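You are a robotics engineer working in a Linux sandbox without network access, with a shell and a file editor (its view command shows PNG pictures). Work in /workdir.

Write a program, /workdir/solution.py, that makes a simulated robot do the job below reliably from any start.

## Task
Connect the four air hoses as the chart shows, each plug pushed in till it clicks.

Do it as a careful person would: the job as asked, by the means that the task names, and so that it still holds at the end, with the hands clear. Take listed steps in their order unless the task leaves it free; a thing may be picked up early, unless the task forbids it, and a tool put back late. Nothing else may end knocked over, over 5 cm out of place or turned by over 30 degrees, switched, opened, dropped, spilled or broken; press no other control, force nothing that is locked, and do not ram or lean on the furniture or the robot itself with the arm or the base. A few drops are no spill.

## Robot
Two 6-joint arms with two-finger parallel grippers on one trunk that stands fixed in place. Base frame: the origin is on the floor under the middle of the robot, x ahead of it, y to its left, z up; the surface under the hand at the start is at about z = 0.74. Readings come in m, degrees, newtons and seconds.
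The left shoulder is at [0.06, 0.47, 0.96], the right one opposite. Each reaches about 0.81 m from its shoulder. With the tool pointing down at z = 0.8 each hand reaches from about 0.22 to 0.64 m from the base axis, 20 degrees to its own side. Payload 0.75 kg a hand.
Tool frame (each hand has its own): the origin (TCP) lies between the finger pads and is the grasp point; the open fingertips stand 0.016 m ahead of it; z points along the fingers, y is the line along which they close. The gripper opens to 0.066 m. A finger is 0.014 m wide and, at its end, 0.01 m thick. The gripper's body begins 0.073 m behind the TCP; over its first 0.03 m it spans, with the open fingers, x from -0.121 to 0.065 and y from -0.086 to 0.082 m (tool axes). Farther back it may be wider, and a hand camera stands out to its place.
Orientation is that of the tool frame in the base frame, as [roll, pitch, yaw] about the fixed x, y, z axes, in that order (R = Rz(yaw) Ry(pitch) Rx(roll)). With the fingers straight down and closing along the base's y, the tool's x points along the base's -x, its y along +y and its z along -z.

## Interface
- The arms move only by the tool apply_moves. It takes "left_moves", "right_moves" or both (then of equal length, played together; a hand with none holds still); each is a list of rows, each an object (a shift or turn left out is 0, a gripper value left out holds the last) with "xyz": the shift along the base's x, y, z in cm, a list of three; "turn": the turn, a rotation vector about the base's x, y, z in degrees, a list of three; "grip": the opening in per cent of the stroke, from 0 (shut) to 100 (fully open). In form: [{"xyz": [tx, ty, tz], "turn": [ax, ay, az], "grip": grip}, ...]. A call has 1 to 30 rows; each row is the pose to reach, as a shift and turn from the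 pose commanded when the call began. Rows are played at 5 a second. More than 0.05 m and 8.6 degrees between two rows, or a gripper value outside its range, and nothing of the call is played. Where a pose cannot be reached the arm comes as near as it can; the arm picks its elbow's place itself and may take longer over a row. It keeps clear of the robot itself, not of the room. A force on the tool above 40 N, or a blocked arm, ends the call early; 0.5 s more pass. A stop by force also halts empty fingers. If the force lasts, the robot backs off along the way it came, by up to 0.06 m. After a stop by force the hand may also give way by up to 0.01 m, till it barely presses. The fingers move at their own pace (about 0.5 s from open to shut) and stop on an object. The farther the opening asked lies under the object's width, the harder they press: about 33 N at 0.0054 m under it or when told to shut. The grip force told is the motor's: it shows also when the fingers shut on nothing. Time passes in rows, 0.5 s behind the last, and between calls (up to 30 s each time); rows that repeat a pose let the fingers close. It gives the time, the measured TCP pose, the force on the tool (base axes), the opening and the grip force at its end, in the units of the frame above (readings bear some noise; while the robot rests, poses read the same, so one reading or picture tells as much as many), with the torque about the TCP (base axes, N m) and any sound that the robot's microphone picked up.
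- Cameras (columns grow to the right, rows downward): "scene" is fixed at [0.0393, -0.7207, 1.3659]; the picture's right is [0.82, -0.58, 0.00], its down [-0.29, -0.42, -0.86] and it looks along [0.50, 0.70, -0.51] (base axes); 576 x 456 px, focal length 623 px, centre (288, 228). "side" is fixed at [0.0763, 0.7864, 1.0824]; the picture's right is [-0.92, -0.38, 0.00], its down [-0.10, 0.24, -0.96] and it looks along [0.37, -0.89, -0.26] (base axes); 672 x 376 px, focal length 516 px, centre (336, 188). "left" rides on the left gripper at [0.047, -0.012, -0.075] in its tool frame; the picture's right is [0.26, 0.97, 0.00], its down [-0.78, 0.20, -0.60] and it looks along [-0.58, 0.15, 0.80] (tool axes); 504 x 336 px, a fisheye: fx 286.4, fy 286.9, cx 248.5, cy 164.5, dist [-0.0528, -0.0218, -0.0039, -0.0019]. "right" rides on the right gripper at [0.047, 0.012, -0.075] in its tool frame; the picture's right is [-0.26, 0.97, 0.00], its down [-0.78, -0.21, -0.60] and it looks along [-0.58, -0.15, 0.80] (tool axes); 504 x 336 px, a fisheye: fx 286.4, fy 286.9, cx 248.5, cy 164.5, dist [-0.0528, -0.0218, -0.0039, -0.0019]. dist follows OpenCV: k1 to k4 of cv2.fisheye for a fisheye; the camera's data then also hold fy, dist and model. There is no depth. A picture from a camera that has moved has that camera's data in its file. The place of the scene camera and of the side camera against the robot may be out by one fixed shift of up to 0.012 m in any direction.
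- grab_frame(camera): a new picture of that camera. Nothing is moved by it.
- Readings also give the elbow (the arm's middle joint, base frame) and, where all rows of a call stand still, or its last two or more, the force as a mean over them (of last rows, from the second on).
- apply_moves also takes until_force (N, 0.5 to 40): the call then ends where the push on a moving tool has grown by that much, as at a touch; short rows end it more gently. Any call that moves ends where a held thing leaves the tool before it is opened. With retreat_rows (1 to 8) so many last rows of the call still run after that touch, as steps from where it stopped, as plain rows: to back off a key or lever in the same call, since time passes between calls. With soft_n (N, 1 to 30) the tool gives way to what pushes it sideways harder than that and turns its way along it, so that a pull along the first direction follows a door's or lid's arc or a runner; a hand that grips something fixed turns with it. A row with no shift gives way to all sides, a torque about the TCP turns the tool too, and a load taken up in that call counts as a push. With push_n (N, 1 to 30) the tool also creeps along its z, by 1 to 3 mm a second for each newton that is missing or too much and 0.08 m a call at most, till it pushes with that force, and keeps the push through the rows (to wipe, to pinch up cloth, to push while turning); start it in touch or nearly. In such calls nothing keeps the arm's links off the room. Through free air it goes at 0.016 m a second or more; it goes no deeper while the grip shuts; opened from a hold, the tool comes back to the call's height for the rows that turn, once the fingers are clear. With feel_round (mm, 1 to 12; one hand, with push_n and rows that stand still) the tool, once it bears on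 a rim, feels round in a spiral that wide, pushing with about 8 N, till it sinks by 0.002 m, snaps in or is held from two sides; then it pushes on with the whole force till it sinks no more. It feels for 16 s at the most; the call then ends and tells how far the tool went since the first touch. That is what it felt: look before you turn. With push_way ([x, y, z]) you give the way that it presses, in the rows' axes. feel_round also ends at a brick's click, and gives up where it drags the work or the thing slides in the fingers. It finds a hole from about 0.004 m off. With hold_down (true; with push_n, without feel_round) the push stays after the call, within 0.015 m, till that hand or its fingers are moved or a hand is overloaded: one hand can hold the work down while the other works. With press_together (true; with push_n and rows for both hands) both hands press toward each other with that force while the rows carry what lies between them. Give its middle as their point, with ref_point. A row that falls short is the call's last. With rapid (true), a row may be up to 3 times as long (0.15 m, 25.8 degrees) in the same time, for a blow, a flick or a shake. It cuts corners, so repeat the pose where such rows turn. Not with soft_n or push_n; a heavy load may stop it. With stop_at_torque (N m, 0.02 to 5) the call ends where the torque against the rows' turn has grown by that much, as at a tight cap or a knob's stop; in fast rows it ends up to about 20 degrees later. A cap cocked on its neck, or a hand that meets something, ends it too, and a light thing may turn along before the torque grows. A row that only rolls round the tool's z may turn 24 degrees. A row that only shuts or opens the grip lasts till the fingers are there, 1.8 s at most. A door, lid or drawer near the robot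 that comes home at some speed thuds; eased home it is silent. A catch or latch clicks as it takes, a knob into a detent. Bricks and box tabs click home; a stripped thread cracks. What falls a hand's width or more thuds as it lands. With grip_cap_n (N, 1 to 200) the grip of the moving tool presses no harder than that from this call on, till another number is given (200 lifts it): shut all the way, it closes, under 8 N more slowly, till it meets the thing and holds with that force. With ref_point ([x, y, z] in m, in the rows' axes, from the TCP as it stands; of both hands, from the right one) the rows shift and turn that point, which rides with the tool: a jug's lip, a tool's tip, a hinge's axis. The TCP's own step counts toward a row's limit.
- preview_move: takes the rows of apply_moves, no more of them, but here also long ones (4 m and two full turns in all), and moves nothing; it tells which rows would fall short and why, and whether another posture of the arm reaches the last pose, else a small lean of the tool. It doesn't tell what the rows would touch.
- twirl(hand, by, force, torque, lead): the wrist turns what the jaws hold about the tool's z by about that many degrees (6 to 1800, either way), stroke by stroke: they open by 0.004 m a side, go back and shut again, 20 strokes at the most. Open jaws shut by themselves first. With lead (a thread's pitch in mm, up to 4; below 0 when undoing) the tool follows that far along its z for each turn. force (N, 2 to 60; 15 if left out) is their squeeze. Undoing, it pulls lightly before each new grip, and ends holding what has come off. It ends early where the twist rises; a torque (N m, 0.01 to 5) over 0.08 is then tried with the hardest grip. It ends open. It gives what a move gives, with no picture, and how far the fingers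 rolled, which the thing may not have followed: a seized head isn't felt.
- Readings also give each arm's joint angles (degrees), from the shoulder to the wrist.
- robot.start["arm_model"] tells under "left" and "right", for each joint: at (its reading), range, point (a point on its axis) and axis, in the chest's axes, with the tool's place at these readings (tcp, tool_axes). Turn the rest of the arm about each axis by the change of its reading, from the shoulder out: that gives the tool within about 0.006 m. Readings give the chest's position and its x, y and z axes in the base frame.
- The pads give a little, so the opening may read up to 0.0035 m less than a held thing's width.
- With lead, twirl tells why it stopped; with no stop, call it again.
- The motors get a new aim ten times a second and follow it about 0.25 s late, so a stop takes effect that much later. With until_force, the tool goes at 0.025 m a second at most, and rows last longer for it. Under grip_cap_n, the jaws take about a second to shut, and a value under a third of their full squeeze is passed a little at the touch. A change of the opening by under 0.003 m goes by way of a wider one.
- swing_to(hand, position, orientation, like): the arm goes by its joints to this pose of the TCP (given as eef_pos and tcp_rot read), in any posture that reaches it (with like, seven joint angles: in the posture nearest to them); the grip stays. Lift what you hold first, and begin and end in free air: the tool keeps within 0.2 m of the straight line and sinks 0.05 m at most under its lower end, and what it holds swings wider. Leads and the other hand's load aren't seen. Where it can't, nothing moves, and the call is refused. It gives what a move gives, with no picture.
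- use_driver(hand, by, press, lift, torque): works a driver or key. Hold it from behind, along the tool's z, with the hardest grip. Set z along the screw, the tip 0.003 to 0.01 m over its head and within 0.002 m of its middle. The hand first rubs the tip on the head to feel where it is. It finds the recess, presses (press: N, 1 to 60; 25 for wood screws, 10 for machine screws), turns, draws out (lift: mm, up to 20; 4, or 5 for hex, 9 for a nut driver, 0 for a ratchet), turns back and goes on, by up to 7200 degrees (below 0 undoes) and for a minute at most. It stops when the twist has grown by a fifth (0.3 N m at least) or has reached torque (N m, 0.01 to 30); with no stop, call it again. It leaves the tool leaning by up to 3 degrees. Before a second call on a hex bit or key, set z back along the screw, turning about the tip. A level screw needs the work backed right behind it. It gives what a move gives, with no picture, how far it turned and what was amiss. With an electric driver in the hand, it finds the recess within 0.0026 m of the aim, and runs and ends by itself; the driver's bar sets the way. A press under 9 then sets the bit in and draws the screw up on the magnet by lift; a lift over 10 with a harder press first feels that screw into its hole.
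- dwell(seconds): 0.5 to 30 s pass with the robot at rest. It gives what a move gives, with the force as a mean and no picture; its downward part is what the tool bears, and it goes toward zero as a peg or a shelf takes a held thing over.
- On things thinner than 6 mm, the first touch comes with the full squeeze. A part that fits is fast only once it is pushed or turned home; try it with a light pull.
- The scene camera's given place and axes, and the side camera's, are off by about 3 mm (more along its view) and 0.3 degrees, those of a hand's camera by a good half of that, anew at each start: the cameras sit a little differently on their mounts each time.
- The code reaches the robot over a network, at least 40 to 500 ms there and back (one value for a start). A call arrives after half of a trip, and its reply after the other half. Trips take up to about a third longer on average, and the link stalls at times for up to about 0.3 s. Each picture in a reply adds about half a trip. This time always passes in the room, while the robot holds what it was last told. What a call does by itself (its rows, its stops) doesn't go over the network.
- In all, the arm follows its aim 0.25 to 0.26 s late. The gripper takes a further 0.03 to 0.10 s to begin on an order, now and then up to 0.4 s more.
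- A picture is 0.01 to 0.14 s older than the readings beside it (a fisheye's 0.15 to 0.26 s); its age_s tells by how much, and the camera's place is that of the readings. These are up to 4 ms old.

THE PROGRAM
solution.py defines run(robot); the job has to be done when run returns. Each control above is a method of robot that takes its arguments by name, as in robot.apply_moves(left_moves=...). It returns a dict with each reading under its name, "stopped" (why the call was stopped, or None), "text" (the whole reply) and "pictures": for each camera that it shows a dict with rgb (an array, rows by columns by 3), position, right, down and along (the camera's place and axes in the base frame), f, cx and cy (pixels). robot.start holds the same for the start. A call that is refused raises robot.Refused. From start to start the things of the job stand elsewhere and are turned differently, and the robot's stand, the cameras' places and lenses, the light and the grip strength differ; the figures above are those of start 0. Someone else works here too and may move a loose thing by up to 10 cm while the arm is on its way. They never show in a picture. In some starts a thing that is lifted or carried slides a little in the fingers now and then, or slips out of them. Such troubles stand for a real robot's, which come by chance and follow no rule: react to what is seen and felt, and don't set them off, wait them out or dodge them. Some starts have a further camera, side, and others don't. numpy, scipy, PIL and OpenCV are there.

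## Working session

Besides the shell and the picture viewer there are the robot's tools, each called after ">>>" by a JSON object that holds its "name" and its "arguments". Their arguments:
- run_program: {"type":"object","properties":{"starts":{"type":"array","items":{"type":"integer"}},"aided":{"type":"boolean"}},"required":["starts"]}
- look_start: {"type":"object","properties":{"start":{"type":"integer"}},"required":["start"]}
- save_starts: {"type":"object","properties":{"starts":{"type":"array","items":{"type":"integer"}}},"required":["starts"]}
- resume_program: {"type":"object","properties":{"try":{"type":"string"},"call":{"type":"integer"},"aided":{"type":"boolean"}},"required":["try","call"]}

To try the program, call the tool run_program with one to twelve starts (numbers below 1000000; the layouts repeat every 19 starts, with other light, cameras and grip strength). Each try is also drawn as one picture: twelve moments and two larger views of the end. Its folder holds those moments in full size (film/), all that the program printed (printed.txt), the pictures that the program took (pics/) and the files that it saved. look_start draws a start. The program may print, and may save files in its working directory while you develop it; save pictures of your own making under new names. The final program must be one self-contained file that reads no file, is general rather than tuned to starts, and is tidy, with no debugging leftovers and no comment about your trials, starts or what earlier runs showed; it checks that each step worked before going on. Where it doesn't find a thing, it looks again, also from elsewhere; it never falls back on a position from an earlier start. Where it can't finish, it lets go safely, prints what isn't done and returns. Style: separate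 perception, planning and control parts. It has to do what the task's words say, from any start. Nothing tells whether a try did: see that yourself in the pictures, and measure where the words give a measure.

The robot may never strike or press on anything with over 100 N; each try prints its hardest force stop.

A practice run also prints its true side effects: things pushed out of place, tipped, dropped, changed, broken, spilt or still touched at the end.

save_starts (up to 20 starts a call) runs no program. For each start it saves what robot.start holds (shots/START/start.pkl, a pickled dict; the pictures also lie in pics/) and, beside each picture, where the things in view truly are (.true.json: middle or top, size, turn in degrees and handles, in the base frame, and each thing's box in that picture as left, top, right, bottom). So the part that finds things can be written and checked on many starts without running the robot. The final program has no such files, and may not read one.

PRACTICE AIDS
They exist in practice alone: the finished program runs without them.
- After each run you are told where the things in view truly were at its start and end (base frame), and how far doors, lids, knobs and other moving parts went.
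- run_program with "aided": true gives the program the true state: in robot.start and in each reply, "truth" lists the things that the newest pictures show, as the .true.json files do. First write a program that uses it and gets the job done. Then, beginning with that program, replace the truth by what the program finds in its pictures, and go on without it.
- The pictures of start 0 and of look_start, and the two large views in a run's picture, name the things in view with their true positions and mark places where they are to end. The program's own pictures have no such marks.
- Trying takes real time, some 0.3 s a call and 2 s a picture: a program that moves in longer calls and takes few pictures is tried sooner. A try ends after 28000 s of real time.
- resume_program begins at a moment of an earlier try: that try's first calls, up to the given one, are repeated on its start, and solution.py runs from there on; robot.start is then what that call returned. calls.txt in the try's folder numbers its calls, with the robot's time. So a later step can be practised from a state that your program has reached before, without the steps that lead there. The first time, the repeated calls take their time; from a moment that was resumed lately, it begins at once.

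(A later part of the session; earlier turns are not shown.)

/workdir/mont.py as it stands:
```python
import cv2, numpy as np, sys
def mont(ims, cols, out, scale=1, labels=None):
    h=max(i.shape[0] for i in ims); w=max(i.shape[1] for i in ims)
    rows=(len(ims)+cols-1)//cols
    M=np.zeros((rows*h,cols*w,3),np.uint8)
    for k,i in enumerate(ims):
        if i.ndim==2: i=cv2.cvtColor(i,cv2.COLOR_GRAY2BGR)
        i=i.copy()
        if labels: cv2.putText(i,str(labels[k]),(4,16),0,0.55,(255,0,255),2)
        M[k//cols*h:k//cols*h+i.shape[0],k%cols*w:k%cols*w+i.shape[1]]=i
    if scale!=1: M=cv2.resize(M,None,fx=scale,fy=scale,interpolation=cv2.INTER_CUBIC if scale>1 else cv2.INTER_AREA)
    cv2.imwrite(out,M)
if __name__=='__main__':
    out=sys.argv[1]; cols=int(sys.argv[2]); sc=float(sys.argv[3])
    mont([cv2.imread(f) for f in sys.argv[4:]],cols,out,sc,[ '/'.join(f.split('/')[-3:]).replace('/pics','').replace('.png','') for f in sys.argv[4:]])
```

>>> {"name": "run_program", "arguments": {"starts": [21,22,23,25,26,27,28,29,32,33,35,37]}}

```text
start 21: the program ran to its end; ended at 754 s after 382 calls; force stops 1, the hardest at 40 N; side effects: none; picture: runs/013_start21/film.png
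truly, at the start (base frame, m): blue air hose middle [0.379, 0.098, 0.743]; blue hose plug middle [0.376, -0.009, 0.748], turned -19.0 degrees; blue hose plug middle [0.428, -0.029, 0.748], turned -16.0 degrees; yellow air hose middle [0.328, -0.338, 0.743]; yellow hose plug middle [0.282, -0.213, 0.748], turned 11.0 degrees; yellow hose plug middle [0.338, -0.205, 0.748], turned 11.0 degrees; red air hose middle [0.373, 0.259, 0.743]; red hose plug middle [0.399, 0.129, 0.748], turned 22.0 degrees; red hose plug middle [0.451, 0.151, 0.748], turned 26.0 degrees; green air hose middle [0.36, -0.178, 0.743]; green hose plug middle [0.275, -0.07, 0.748], turned 11.0 degrees; green hose plug middle [0.33, -0.063, 0.748], turned 9.0 degrees; hose chart middle [0.741, -0.167, 0.898], turned -81.0 degrees
truly, at the end (base frame, m): blue air hose middle [0.399, 0.069, 0.765]; blue hose plug middle [0.494, -0.072, 0.78], turned 92.0 degrees; blue hose plug middle [0.492, 0.235, 0.78], turned -88.0 degrees; yellow air hose middle [0.444, -0.088, 0.778]; yellow hose plug middle [0.493, -0.222, 0.78], turned -150.0 degrees; yellow hose plug middle [0.493, 0.016, 0.78], turned 160.0 degrees; red air hose middle [0.377, 0.003, 0.761]; red hose plug middle [0.494, -0.116, 0.78], turned 169.0 degrees; red hose plug middle [0.494, 0.122, 0.78], turned 89.0 degrees; green air hose middle [0.397, -0.187, 0.763]; green hose plug middle [0.494, -0.028, 0.78], turned 142.0 degrees; green hose plug middle [0.493, -0.335, 0.78], turned -92.0 degrees
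66 Setback: the right arm didn't get where it should. #266 Setback: there is no place to lay the yellow plug down. #266 Setback: there is no place to lay the yellow plug down. #269 Setback: the right arm didn't get where it should. y2L lay #282 Setback: the left arm didn't get where it should. lay #284 Setback: the left arm: stopped in row 22 (left hand): the force on the tool passed its limit at 40 N (the read lay #286 Setback: the left arm: stopped in row 13 (left hand): the arm was blocked; the commanded pose is now the measu y6R #294 Setback: the right arm didn't get where it should. y2L lay y2R click y6R click inspect #362 press_seated (4, 'blue', np.float64(0.011923096005923336)) click t=754

start 22: the program ran to its end; ended at 538 s after 252 calls; force stops 0; side effects: none; picture: runs/013_start22/film.png
truly, at the start (base frame, m): blue air hose middle [0.282, 0.129, 0.743]; blue hose plug middle [0.281, -0.004, 0.748], turned 13.0 degrees; blue hose plug middle [0.336, 0.007, 0.748], turned 14.0 degrees; yellow air hose middle [0.302, -0.241, 0.743]; yellow hose plug middle [0.259, -0.115, 0.748], turned 10.0 degrees; yellow hose plug middle [0.315, -0.108, 0.748], turned 10.0 degrees; red air hose middle [0.312, 0.247, 0.744]; red hose plug middle [0.303, 0.116, 0.748], turned -3.0 degrees; red hose plug middle [0.36, 0.122, 0.748], turned 12.0 degrees; green air hose middle [0.421, -0.211, 0.743]; green hose plug middle [0.411, -0.079, 0.748], turned -5.0 degrees; green hose plug middle [0.466, -0.086, 0.748], turned -5.0 degrees; hose chart middle [0.709, 0.075, 0.898], turned -99.0 degrees
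truly, at the end (base frame, m): blue air hose middle [0.393, 0.126, 0.762]; blue hose plug middle [0.494, -0.022, 0.78], turned -123.0 degrees; blue hose plug middle [0.494, 0.285, 0.78], turned 159.0 degrees; yellow air hose middle [0.377, -0.053, 0.76]; yellow hose plug middle [0.494, 0.066, 0.78], turned 20.0 degrees; yellow hose plug middle [0.494, -0.172, 0.78], turned -25.0 degrees; red air hose middle [0.385, 0.074, 0.758]; red hose plug middle [0.494, -0.066, 0.78], turned 91.0 degrees; red hose plug middle [0.494, 0.172, 0.78], turned 74.0 degrees; green air hose middle [0.393, -0.131, 0.758]; green hose plug middle [0.494, 0.022, 0.78], turned 93.0 degrees; green hose plug middle [0.494, -0.285, 0.78], turned 82.0 degrees
chart#39 g7R click r1L click b0L click g3R click y6R click r5L click b4L click y2R lay y2L click inspect t=538

start 23: the program ran to its end; ended at 20 s after 12 calls; force stops 0; side effects: none; picture: runs/013_start23/film.png
truly, at the start (base frame, m): blue air hose middle [0.28, 0.17, 0.743]; blue hose plug middle [0.268, 0.037, 0.748], turned 10.0 degrees; blue hose plug middle [0.324, 0.044, 0.748], turned 10.0 degrees; yellow air hose middle [0.253, -0.287, 0.743]; yellow hose plug middle [0.276, -0.156, 0.748], turned -20.0 degrees; yellow hose plug middle [0.328, -0.177, 0.748], turned -19.0 degrees; red air hose middle [0.359, 0.1, 0.743]; red hose plug middle [0.34, -0.036, 0.748], turned 20.0 degrees; red hose plug middle [0.394, -0.02, 0.748], turned 20.0 degrees; green air hose middle [0.435, -0.395, 0.743]; green hose plug middle [0.374, -0.277, 0.748], turned 18.0 degrees; green hose plug middle [0.428, -0.262, 0.748], turned 18.0 degrees; hose chart middle [0.75, -0.197, 0.898], turned -91.0 degrees
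truly, at the end (base frame, m): blue air hose middle [0.28, 0.17, 0.743]; blue hose plug middle [0.268, 0.037, 0.748], turned 10.0 degrees; blue hose plug middle [0.324, 0.044, 0.748], turned 10.0 degrees; yellow air hose middle [0.253, -0.287, 0.743]; yellow hose plug middle [0.276, -0.156, 0.748], turned -20.0 degrees; yellow hose plug middle [0.328, -0.177, 0.748], turned -19.0 degrees; red air hose middle [0.359, 0.1, 0.743]; red hose plug middle [0.34, -0.036, 0.748], turned 20.0 degrees; red hose plug middle [0.394, -0.02, 0.748], turned 20.0 degrees; green air hose middle [0.435, -0.395, 0.743]; green hose plug middle [0.374, -0.277, 0.748], turned 18.0 degrees; green hose plug middle [0.428, -0.262, 0.748], turned 18.0 degrees
#11 Not done: no hose is connected, as the valve block and the devices weren't found. t=20

start 25: the program ran to its end; ended at 1068 s after 540 calls; force stops 1, the hardest at 40 N; side effects: none; picture: runs/013_start25/film.png
truly, at the start (base frame, m): blue air hose middle [0.301, 0.195, 0.743]; blue hose plug middle [0.351, 0.071, 0.748], turned 37.0 degrees; blue hose plug middle [0.398, 0.103, 0.748], turned 37.0 degrees; yellow air hose middle [0.355, -0.236, 0.743]; yellow hose plug middle [0.264, -0.139, 0.748], turned 34.0 degrees; yellow hose plug middle [0.313, -0.11, 0.748], turned 38.0 degrees; red air hose middle [0.391, 0.341, 0.743]; red hose plug middle [0.401, 0.208, 0.748], turned 19.0 degrees; red hose plug middle [0.455, 0.223, 0.748], turned 19.0 degrees; green air hose middle [0.362, -0.162, 0.748]; green hose plug middle [0.318, -0.037, 0.748], turned 0.0 degrees; green hose plug middle [0.374, -0.033, 0.748], turned 9.0 degrees; hose chart middle [0.758, 0.148, 0.898], turned -96.0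 degrees
truly, at the end (base frame, m): blue air hose middle [0.392, 0.18, 0.758]; blue hose plug middle [0.494, 0.028, 0.78], turned 153.0 degrees; blue hose plug middle [0.494, 0.335, 0.78], turned 166.0 degrees; yellow air hose middle [0.377, -0.003, 0.759]; yellow hose plug middle [0.494, 0.116, 0.78], turned 21.0 degrees; yellow hose plug middle [0.493, -0.122, 0.78], turned -91.0 degrees; red air hose middle [0.377, 0.102, 0.758]; red hose plug middle [0.494, -0.016, 0.78], turned 91.0 degrees; red hose plug middle [0.493, 0.222, 0.78], turned 86.0 degrees; green air hose middle [0.393, -0.083, 0.761]; green hose plug middle [0.494, 0.072, 0.78], turned 91.0 degrees; green hose plug middle [0.494, -0.235, 0.78], turned -68.0 degrees
etback: the fingers closed to 0.0 mm, not on the green plug alone. g3L #360 Setback: the fingers closed to 0.1 mm, not on the green plug alone. g3L #376 Setback: the fingers closed to 0.0 mm, not on the green plug alone. g3R #390 Setback: the green plug isn't where it was. inspect g3L #415 Setback: the fingers closed to 0.2 mm, not on the green plug alone. g3R #435 Setback: the fingers closed to 0.0 mm, not on the green plug alone. g3R #448 Setback: the fingers closed to 0.3 mm, not on the green plug alone. g3L #460 Setback: the fingers closed to 0.0 mm, not on the green plug alone. inspect g3R #485 Setback: the fingers closed to 0.0 mm, not on the green plug alone. g3R lay g3R click inspect t=1068

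start 26: the program ran to its end; ended at 487 s after 250 calls; force stops 0; side effects: none; picture: runs/013_start26/film.png
truly, at the start (base frame, m): blue air hose middle [0.394, 0.172, 0.745]; blue hose plug middle [0.41, 0.039, 0.748], turned 27.0 degrees; blue hose plug middle [0.458, 0.058, 0.748], turned 24.0 degrees; yellow air hose middle [0.335, -0.211, 0.743]; yellow hose plug middle [0.286, -0.087, 0.748], turned 13.0 degrees; yellow hose plug middle [0.341, -0.078, 0.748], turned 12.0 degrees; red air hose middle [0.368, 0.197, 0.744]; red hose plug middle [0.308, 0.077, 0.748], turned -9.0 degrees; red hose plug middle [0.363, 0.065, 0.748], turned -21.0 degrees; green air hose middle [0.417, -0.286, 0.761]; green hose plug middle [0.415, -0.156, 0.748], turned -178.0 degrees; green hose plug middle [0.472, -0.168, 0.748], turned 161.0 degrees
truly, at the end (base frame, m): blue air hose middle [0.392, 0.181, 0.761]; blue hose plug middle [0.494, 0.028, 0.78], turned 101.0 degrees; blue hose plug middle [0.494, 0.335, 0.78], turned 87.0 degrees; yellow air hose middle [0.377, -0.003, 0.76]; yellow hose plug middle [0.494, 0.116, 0.78], turned 76.0 degrees; yellow hose plug middle [0.494, -0.122, 0.78], turned -20.0 degrees; red air hose middle [0.378, 0.108, 0.758]; red hose plug middle [0.494, -0.016, 0.78], turned -91.0 degrees; red hose plug middle [0.494, 0.222, 0.78], turned -151.0 degrees; green air hose middle [0.392, -0.081, 0.76]; green hose plug middle [0.494, 0.072, 0.78], turned 92.0 degrees; green hose plug middle [0.494, -0.235, 0.78], turned -166.0 degrees
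chart#36 g7R lay g7R click b0L click r1L click y6R click b4L click g3R click r5L click y2L click inspect t=487

start 27: the program ran to its end; ended at 484 s after 291 calls; force stops 0; side effects: none; picture: runs/013_start27/film.png
truly, at the start (base frame, m): blue air hose middle [0.287, 0.179, 0.743]; blue hose plug middle [0.248, 0.051, 0.748], turned -2.0 degrees; blue hose plug middle [0.304, 0.047, 0.748], turned -2.0 degrees; yellow air hose middle [0.337, -0.241, 0.743]; yellow hose plug middle [0.298, -0.114, 0.748], turned 8.0 degrees; yellow hose plug middle [0.353, -0.109, 0.748], turned 8.0 degrees; red air hose middle [0.358, 0.088, 0.743]; red hose plug middle [0.297, -0.034, 0.748], turned -3.0 degrees; red hose plug middle [0.353, -0.04, 0.748], turned -3.0 degrees; green air hose middle [0.458, -0.279, 0.743]; green hose plug middle [0.391, -0.179, 0.748], turned 42.0 degrees; green hose plug middle [0.435, -0.144, 0.748], turned 43.0 degrees
truly, at the end (base frame, m): blue air hose middle [0.391, 0.081, 0.762]; blue hose plug middle [0.494, -0.072, 0.78], turned -88.0 degrees; blue hose plug middle [0.494, 0.235, 0.78], turned -148.0 degrees; yellow air hose middle [0.377, -0.104, 0.76]; yellow hose plug middle [0.494, 0.016, 0.78], turned -7.0 degrees; yellow hose plug middle [0.493, -0.222, 0.78], turned -130.0 degrees; red air hose middle [0.379, 0.011, 0.757]; red hose plug middle [0.494, -0.116, 0.78], turned 109.0 degrees; red hose plug middle [0.494, 0.122, 0.78], turned -166.0 degrees; green air hose middle [0.44, -0.197, 0.756]; green hose plug middle [0.494, -0.028, 0.78], turned -71.0 degrees; green hose plug middle [0.493, -0.335, 0.78], turned -174.0 degrees
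chart#34 g7R lay g7R click r1L click y6R click g3R miss click r5R click b0L click y2R click b4L lay b4R lay b4R click inspect t=484

start 28: the program ran to its end; ended at 1219 s after 635 calls; force stops 0; side effects: none; picture: runs/013_start28/film.png
truly, at the start (base frame, m): blue air hose middle [0.378, 0.158, 0.746]; blue hose plug middle [0.349, 0.045, 0.748], turned -23.0 degrees; blue hose plug middle [0.4, 0.022, 0.748], turned -22.0 degrees; yellow air hose middle [0.46, -0.179, 0.743]; yellow hose plug middle [0.412, -0.054, 0.748], turned 12.0 degrees; yellow hose plug middle [0.468, -0.046, 0.748], turned 12.0 degrees; red air hose middle [0.39, 0.224, 0.743]; red hose plug middle [0.411, 0.092, 0.748], turned 29.0 degrees; red hose plug middle [0.463, 0.112, 0.748], turned 24.0 degrees; green air hose middle [0.511, -0.258, 0.744]; green hose plug middle [0.464, -0.141, 0.748], turned 22.0 degrees; green hose plug middle [0.517, -0.123, 0.748], turned 23.0 degrees
truly, at the end (base frame, m): blue air hose middle [0.38, 0.215, 0.754]; blue hose plug middle [0.36, 0.047, 0.748], turned -7.0 degrees; blue hose plug middle [0.544, 0.285, 0.78], turned -174.0 degrees; yellow air hose middle [0.441, -0.11, 0.744]; yellow hose plug middle [0.43, 0.035, 0.75], turned 83.0 degrees; yellow hose plug middle [0.48, 0.001, 0.748], turned 7.0 degrees; red air hose middle [0.392, 0.207, 0.751]; red hose plug middle [0.412, 0.08, 0.748], turned 29.0 degrees; red hose plug middle [0.544, 0.172, 0.78], turned 121.0 degrees; green air hose middle [0.515, -0.251, 0.744]; green hose plug middle [0.464, -0.141, 0.748], turned 23.0 degrees; green hose plug middle [0.551, -0.106, 0.748], turned 7.0 degrees; hose chart middle [0.812, -0.053, 0.898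], turned -97.0 degrees
: stopped in row 4 (right hand): the held thing left the tool; the commanded pose is now b0L click g7R #116 Setback: the fingers closed to 0.0 mm, not on the green plug alone. g7R #127 Setback: the fingers closed to 0.1 mm, not on the green plug alone. g7R #139 Setback: the right arm: stopped in row 4 (right hand): the held thing left the tool; the commanded pose is now y2R lay y2R lay y2R lay y2R lay y2R lay y2R lay y2R lay y2R lay y2R lay y2R lay y2R lay y2R lay y2R lay y2R lay y2R lay y2R lay y2R lay y2R lay y2R lay y2R lay y2R lay y2R lay y2R lay y2R lay y2R lay y2R lay y2R #635 ~~~~~~~~~~~~~~~~~~~~^^^^^^^^^^^^^^^^^^^^^^^^^^^
  File "solution.py", line 2099, in g
    if LOG[-1][2].get('t t=1218

start 29: the program ran to its end; ended at 415 s after 256 calls; force stops 0; side effects: none; picture: runs/013_start29/film.png
truly, at the start (base frame, m): blue air hose middle [0.315, 0.075, 0.743]; blue hose plug middle [0.295, -0.057, 0.748], turned 6.0 degrees; blue hose plug middle [0.35, -0.053, 0.748], turned 6.0 degrees; yellow air hose middle [0.298, -0.376, 0.743]; yellow hose plug middle [0.265, -0.247, 0.748], turned 5.0 degrees; yellow hose plug middle [0.321, -0.245, 0.748], turned 5.0 degrees; red air hose middle [0.377, 0.178, 0.743]; red hose plug middle [0.376, 0.045, 0.748], turned 14.0 degrees; red hose plug middle [0.43, 0.057, 0.748], turned 15.0 degrees; green air hose middle [0.445, -0.371, 0.743]; green hose plug middle [0.398, -0.247, 0.748], turned 11.0 degrees; green hose plug middle [0.453, -0.238, 0.748], turned 11.0 degrees
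truly, at the end (base frame, m): blue air hose middle [0.392, 0.031, 0.759]; blue hose plug middle [0.494, -0.122, 0.78], turned -38.0 degrees; blue hose plug middle [0.494, 0.185, 0.78], turned 173.0 degrees; yellow air hose middle [0.378, -0.153, 0.759]; yellow hose plug middle [0.494, -0.034, 0.779], turned -21.0 degrees; yellow hose plug middle [0.494, -0.272, 0.78], turned 75.0 degrees; red air hose middle [0.43, -0.076, 0.775]; red hose plug middle [0.494, -0.166, 0.78], turned 170.0 degrees; red hose plug middle [0.494, 0.072, 0.78], turned 118.0 degrees; green air hose middle [0.396, -0.239, 0.762]; green hose plug middle [0.494, -0.078, 0.78], turned -19.0 degrees; green hose plug middle [0.494, -0.385, 0.78], turned -88.0 degrees
chart#34 g7R click r1L click b0L click g3R click y6R miss click r5L lay r5R click b4R click y2R #223 Setback: the yellow plug isn't where it was. y2R click inspect t=415

start 32: the program ran to its end; ended at 447 s after 286 calls; force stops 0; side effects: none; picture: runs/013_start32/film.png
truly, at the start (base frame, m): blue air hose middle [0.356, 0.138, 0.743]; blue hose plug middle [0.298, 0.03, 0.748], turned -30.0 degrees; blue hose plug middle [0.346, 0.001, 0.748], turned -29.0 degrees; yellow air hose middle [0.35, -0.198, 0.743]; yellow hose plug middle [0.367, -0.066, 0.748], turned -17.0 degrees; yellow hose plug middle [0.42, -0.085, 0.748], turned -17.0 degrees; red air hose middle [0.42, 0.246, 0.743]; red hose plug middle [0.414, 0.113, 0.748], turned 12.0 degrees; red hose plug middle [0.469, 0.122, 0.748], turned 13.0 degrees; green air hose middle [0.407, -0.37, 0.743]; green hose plug middle [0.395, -0.238, 0.748], turned -4.0 degrees; green hose plug middle [0.451, -0.245, 0.748], turned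 -4.0 degrees
truly, at the end (base frame, m): blue air hose middle [0.393, 0.076, 0.759]; blue hose plug middle [0.494, -0.072, 0.78], turned 91.0 degrees; blue hose plug middle [0.493, 0.235, 0.78], turned -140.0 degrees; yellow air hose middle [0.417, -0.103, 0.78]; yellow hose plug middle [0.494, 0.016, 0.78], turned -89.0 degrees; yellow hose plug middle [0.493, -0.222, 0.78], turned -90.0 degrees; red air hose middle [0.378, 0.003, 0.759]; red hose plug middle [0.494, -0.116, 0.78], turned 118.0 degrees; red hose plug middle [0.494, 0.122, 0.78], turned 124.0 degrees; green air hose middle [0.393, -0.181, 0.757]; green hose plug middle [0.494, -0.028, 0.78], turned -41.0 degrees; green hose plug middle [0.494, -0.335, 0.78], turned -63.0 degrees
chart#36 r1L lay r1L click g7R click b0L click y6R click g3R miss miss click r5L lay r5R click y2R click b4L #252 Setback: the blue plug isn't between the fingers. b4L click inspect t=447

start 33: the program ran to its end; ended at 725 s after 385 calls; force stops 0; side effects: none; picture: runs/013_start33/film.png
truly, at the start (base frame, m): blue air hose middle [0.308, 0.065, 0.743]; blue hose plug middle [0.321, -0.068, 0.748], turned 21.0 degrees; blue hose plug middle [0.374, -0.051, 0.748], turned 21.0 degrees; yellow air hose middle [0.34, -0.284, 0.743]; yellow hose plug middle [0.305, -0.156, 0.748], turned 6.0 degrees; yellow hose plug middle [0.361, -0.153, 0.748], turned 6.0 degrees; red air hose middle [0.375, 0.211, 0.743]; red hose plug middle [0.394, 0.079, 0.748], turned 23.0 degrees; red hose plug middle [0.447, 0.098, 0.748], turned 23.0 degrees; green air hose middle [0.458, -0.259, 0.743]; green hose plug middle [0.411, -0.135, 0.748], turned 11.0 degrees; green hose plug middle [0.467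, -0.127, 0.748], turned 11.0 degrees; hose chart middle [0.703, -0.043, 0.898], turned -89.0 degrees
truly, at the end (base frame, m): blue air hose middle [0.392, 0.031, 0.757]; blue hose plug middle [0.494, -0.122, 0.779], turned 142.0 degrees; blue hose plug middle [0.494, 0.185, 0.78], turned 172.0 degrees; yellow air hose middle [0.378, -0.148, 0.76]; yellow hose plug middle [0.494, -0.034, 0.78], turned 5.0 degrees; yellow hose plug middle [0.494, -0.272, 0.78], turned -37.0 degrees; red air hose middle [0.401, -0.035, 0.767]; red hose plug middle [0.494, -0.166, 0.78], turned 7.0 degrees; red hose plug middle [0.494, 0.072, 0.78], turned 89.0 degrees; green air hose middle [0.465, -0.253, 0.771]; green hose plug middle [0.494, -0.385, 0.78], turned -90.0 degrees; green hose plug middle [0.494, -0.078, 0.78], turned 90.0 degrees
ack: the yellow plug isn't where it was. b0L lay b0L click y6R #195 Setback: the yellow plug isn't where it was. r5L lay r5R click y6R #243 Setback: the yellow plug isn't where it was. g3R #249 Setback: the green plug isn't where it was. y6R #260 Setback: there is no place to lay the yellow plug down. #260 Setback: there is no place to lay the yellow plug down. #260 Setback: there is no place to lay the yellow plug down. b4R click y2R #290 Setback: the yellow plug isn't where it was. g3R #300 Setback: the right arm: stopped in row 2 (right hand): the held thing left the tool; the commanded pose is now y6R #309 Setback: the yellow plug isn't where it was. y2R click g3R click y6R click inspect t=725

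start 35: the program ran to its end; ended at 637 s after 357 calls; force stops 1, the hardest at 40 N; side effects: none; picture: runs/013_start35/film.png
truly, at the start (base frame, m): blue air hose middle [0.426, 0.119, 0.743]; blue hose plug middle [0.348, 0.011, 0.748], turned -20.0 degrees; blue hose plug middle [0.399, -0.011, 0.748], turned -20.0 degrees; yellow air hose middle [0.356, -0.241, 0.743]; yellow hose plug middle [0.279, -0.133, 0.748], turned 27.0 degrees; yellow hose plug middle [0.33, -0.11, 0.748], turned 27.0 degrees; red air hose middle [0.463, 0.226, 0.744]; red hose plug middle [0.419, 0.1, 0.748], turned -20.0 degrees; red hose plug middle [0.475, 0.094, 0.748], turned -17.0 degrees; green air hose middle [0.455, -0.339, 0.743]; green hose plug middle [0.408, -0.219, 0.748], turned 18.0 degrees; green hose plug middle [0.462, -0.204, 0.748], turned 18.0 degrees
truly, at the end (base frame, m): blue air hose middle [0.433, 0.085, 0.767]; blue hose plug middle [0.491, -0.072, 0.779], turned -81.0 degrees; blue hose plug middle [0.494, 0.235, 0.78], turned 147.0 degrees; yellow air hose middle [0.378, -0.106, 0.76]; yellow hose plug middle [0.493, 0.016, 0.781], turned -142.0 degrees; yellow hose plug middle [0.494, -0.222, 0.78], turned -80.0 degrees; red air hose middle [0.439, 0.019, 0.769]; red hose plug middle [0.494, -0.116, 0.78], turned 124.0 degrees; red hose plug middle [0.493, 0.122, 0.78], turned 148.0 degrees; green air hose middle [0.397, -0.18, 0.755]; green hose plug middle [0.494, -0.028, 0.78], turned 0.0 degrees; green hose plug middle [0.493, -0.335, 0.78], turned -145.0 degrees
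chart#49 g7R lay g7R click b0L click r1L lay r1L click y6R click g3R lay g3R click r5L lay r5R click b4L #295 Setback: the left arm: stopped in row 4 (left hand): the arm was blocked; the commanded pose is now the measur NOCLICK #300 press_seated (4, 'blue', np.float64(0.009521511448116818)) #310 Setback: the right arm: stopped in row 3 (right hand): the force on the tool passed its limit at 40 N (the rea NOCLICK y2R click inspect #339 press_seated (4, 'blue', np.float64(0.010563996273655323)) NOCLICK #356 Not sure: the blue plug in port 5 from the left wasn't heard to click. t=637

start 37: the program ran to its end; ended at 819 s after 408 calls; force stops 0; side effects: none; picture: runs/013_start37/film.png
truly, at the start (base frame, m): blue air hose middle [0.355, 0.051, 0.743]; blue hose plug middle [0.279, -0.057, 0.748], turned -20.0 degrees; blue hose plug middle [0.33, -0.08, 0.748], turned -19.0 degrees; yellow air hose middle [0.31, -0.392, 0.744]; yellow hose plug middle [0.29, -0.26, 0.748], turned -1.0 degrees; yellow hose plug middle [0.346, -0.263, 0.748], turned -18.0 degrees; red air hose middle [0.433, 0.245, 0.743]; red hose plug middle [0.429, 0.115, 0.748], turned 15.0 degrees; red hose plug middle [0.477, 0.119, 0.748], turned 10.0 degrees; green air hose middle [0.354, -0.264, 0.743]; green hose plug middle [0.39, -0.136, 0.748], turned -24.0 degrees; green hose plug middle [0.439, -0.162, 0.748], turned -24.0 degrees; hose chart middle [0.683, -0.16, 0.898], turned -89.0 degrees
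truly, at the end (base frame, m): blue air hose middle [0.313, 0.102, 0.745]; blue hose plug middle [0.195, 0.054, 0.605], turned -41.0 degrees; blue hose plug middle [0.493, 0.185, 0.78], turned -161.0 degrees; yellow air hose middle [0.377, -0.15, 0.763]; yellow hose plug middle [0.494, -0.034, 0.78], turned -137.0 degrees; yellow hose plug middle [0.494, -0.272, 0.78], turned 149.0 degrees; red air hose middle [0.408, -0.049, 0.773]; red hose plug middle [0.494, -0.166, 0.78], turned -158.0 degrees; red hose plug middle [0.494, 0.072, 0.78], turned -169.0 degrees; green air hose middle [0.393, -0.232, 0.76]; green hose plug middle [0.494, -0.078, 0.78], turned -170.0 degrees; green hose plug middle [0.494, -0.385, 0.78], turned 150.0 degrees; hose chart middle [0.683, -0.16, 0.898], turned -89.0 degrees
e commanded pose is now t g7R click r1L #106 Setback: the left arm: stopped in row 4 (left hand): the held thing left the tool; the commanded pose is now t r1L #120 Setback: the fingers closed to 27.4 mm, not on the red plug alone. #122 Setback: the left arm: stopped in row 3 (left hand): the held thing left the tool; the commanded pose is now t y6R #133 Setback: the right arm didn't get where it should. r1L #147 Setback: the fingers closed to 24.0 mm, not on the red plug alone. y6R click g3R click r1L #210 Setback: the fingers closed to 0.2 mm, not on the red plug alone. r1L lay r1L click b0L click r5L lay r5R click y2R click inspect #407 Not done: a blue plug isn't in port 5 from the left. t=819
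```

```bash
cd /workdir; cat runs/013_start23/log.txt | cut -c1-200; python3 t_view.py 013_start23:4,6,8,10
```

```text
      #2 r t=4 [ 339.88 -359.17  959.8 ] miss [-0.2  0.8 -0.2] bias [-0.12 -0.12  0.1   0.   -0.14 -0.12] F [7.9 4.4 1.2] w 0.0661
      #4 l t=8 [329.11  98.93 998.82] miss [-0.9 -1.  -1.2] bias [-0.03 -0.08  0.04 -0.23  0.08  0.16] F [  4.7 -12.6   0.3] w 0.0659
    #5 locate left None (0.5300 0.0000 0.7800) yaw 0.0 pitch 0.0 [0. 0. 0. 0. 0. 0.]
    #5 plugs  ('chart', array([0.74, 0.  ]), 0)
      #6 l t=10 [ 328.11  -21.26 1000.12] miss [-1.9 -1.2  0.1] bias [-0.15  0.06 -0.09 -0.02  0.13  0.04] F [-4.4 15.7 -4.1] w 0.0659
    #7 locate left None (0.5300 0.0000 0.7800) yaw 0.0 pitch 0.0 [0. 0. 0. 0. 0. 0.]
    #7 plugs  ('chart', array([0.74, 0.  ]), 0)
      #8 l t=13 [ 329.41  199.13 1019.22] miss [-0.6 -0.8 -0.8] bias [-0.01 -0.08  0.07 -0.24  0.    0.16] F [ 4.1 -9.5  2.1] w 0.0659
    #9 locate left None (0.5300 0.0000 0.7800) yaw 0.0 pitch 0.0 [0. 0. 0. 0. 0. 0.]
    #9 plugs  ('chart', array([0.74, 0.  ]), 0)
      #10 l t=15 [369.31  79.72 969.92] miss [-0.7 -0.2 -0.1] bias [-0.02  0.01  0.03 -0.2  -0.03 -0.09] F [-4.3 10.1 -0.6] w 0.0659
    #11 locate left None (0.5300 0.0000 0.7800) yaw 0.0 pitch 0.0 [0. 0. 0. 0. 0. 0.]
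    #11 plugs  ('chart', array([0.74, 0.  ]), 0)
!! Not done: no hose is connected, as the valve block and the devices weren't found.
      #12 l t=20 [340.41 358.85 959.8 ] miss [ 0.4 -1.2 -0.2] bias [-0.15 -0.07  0.05  0.03  0.09 -0.16] F [ 9.4 -3.7 -0.7] w 0.0659
cpu {'route': 0, 'follow': 0, 'picture': 0, 'locate': 1, 'look': 2}Traceback (most recent call last):
  File "/workdir/t_view.py", line 18, in <module>
    n=max(k for k in S if k<=int(n)); pic,im,s=load(run,n,S)
ValueError: max() iterable argument is empty
```

View /workdir/v/a.png

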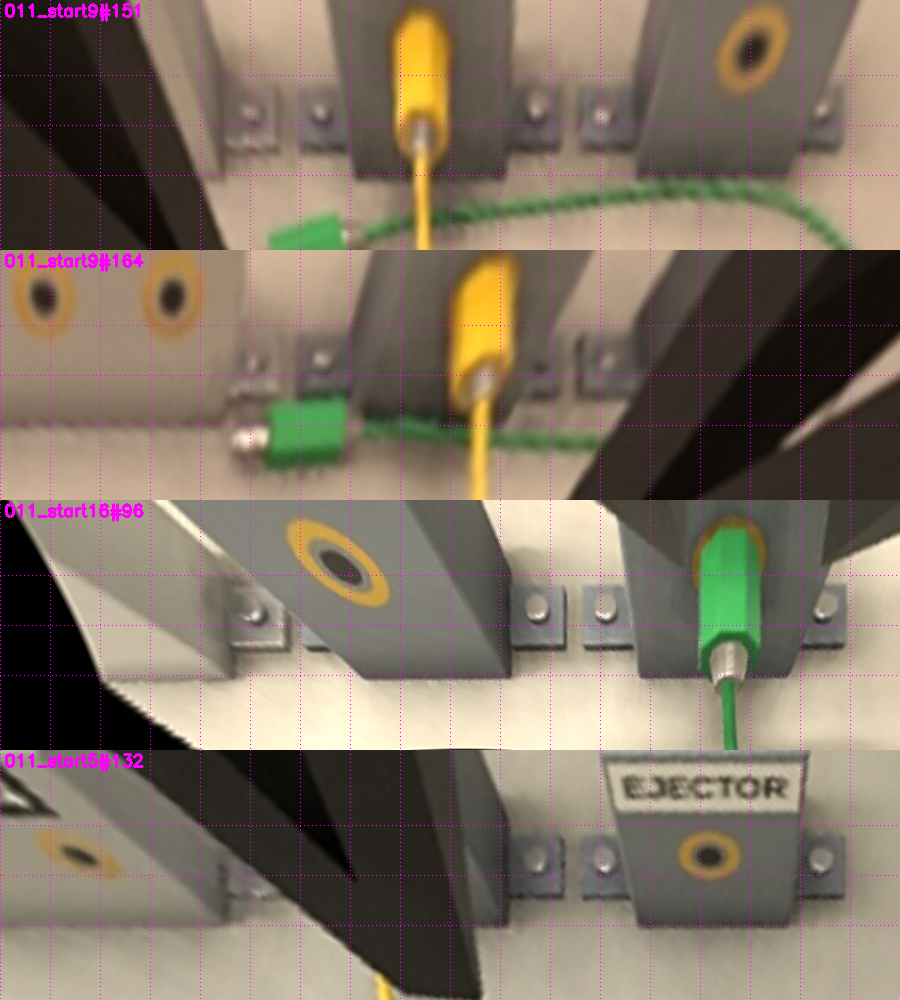

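```bash
cd /workdir; ls; wc -l src/*.py; cat build.sh; cat seg.sh; ls runs | tail -20
```

```text
__pycache__
an1.py
an2.py
an3.py
an4.py
an5.py
an6.py
an7.py
an8.py
ba.pkl
base_exp.py
body.pkl
build.sh
cam.py
err.pkl
init.pkl
kin.py
lack.npy
mont.py
pics
runs
seg.sh
shots
solution.py
src
src_010
src_011
start0
sub.py
t_body.py
t_cal.py
t_chart.py
t_chart2.py
t_chartgeo.py
t_dbg.py
t_enter.py
t_feet.py
t_held.py
t_kin.py
t_kp.py
t_lack.py
t_lack2.py
t_lack3.py
t_look.py
t_map.py
t_plan.py
t_plug.py
t_rec.py
t_reg.py
t_view.py
v
    75 src/dev.py
   230 src/p0_geometry.py
   360 src/p1_perception.py
   321 src/p2_plugs.py
   185 src/p3_chart.py
   350 src/p4_planning.py
   434 src/p5_control.py
   203 src/p6_job.py
  2158 total
#!/bin/bash
cd /workdir/src
if [ "$1" = final ]; then cat p?_*.py > ../solution.py; else cat p?_*.py dev.py > ../solution.py; fi
python3 -m py_compile ../solution.py && wc -l ../solution.py
#!/bin/bash
# seg.sh RUN from to : log lines between call numbers
awk -v a=$2 -v b=$3 '{ if (match($0,/#[0-9]+/)) n=substr($0,RSTART+1,RLENGTH-1)+0; if (n>=a && n<=b) print }' runs/$1/log.txt | grep -v "${4:- locate }" | sed 's/bias \[[^]]*\] //; s/  */ /g' | cut -c1-${W:-190}
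010_start9
011_start0
011_start1
011_start16
011_start17
011_start5
011_start9
012_start0
013_start21
013_start22
013_start23
013_start25
013_start26
013_start27
013_start28
013_start29
013_start32
013_start33
013_start35
013_start37
```

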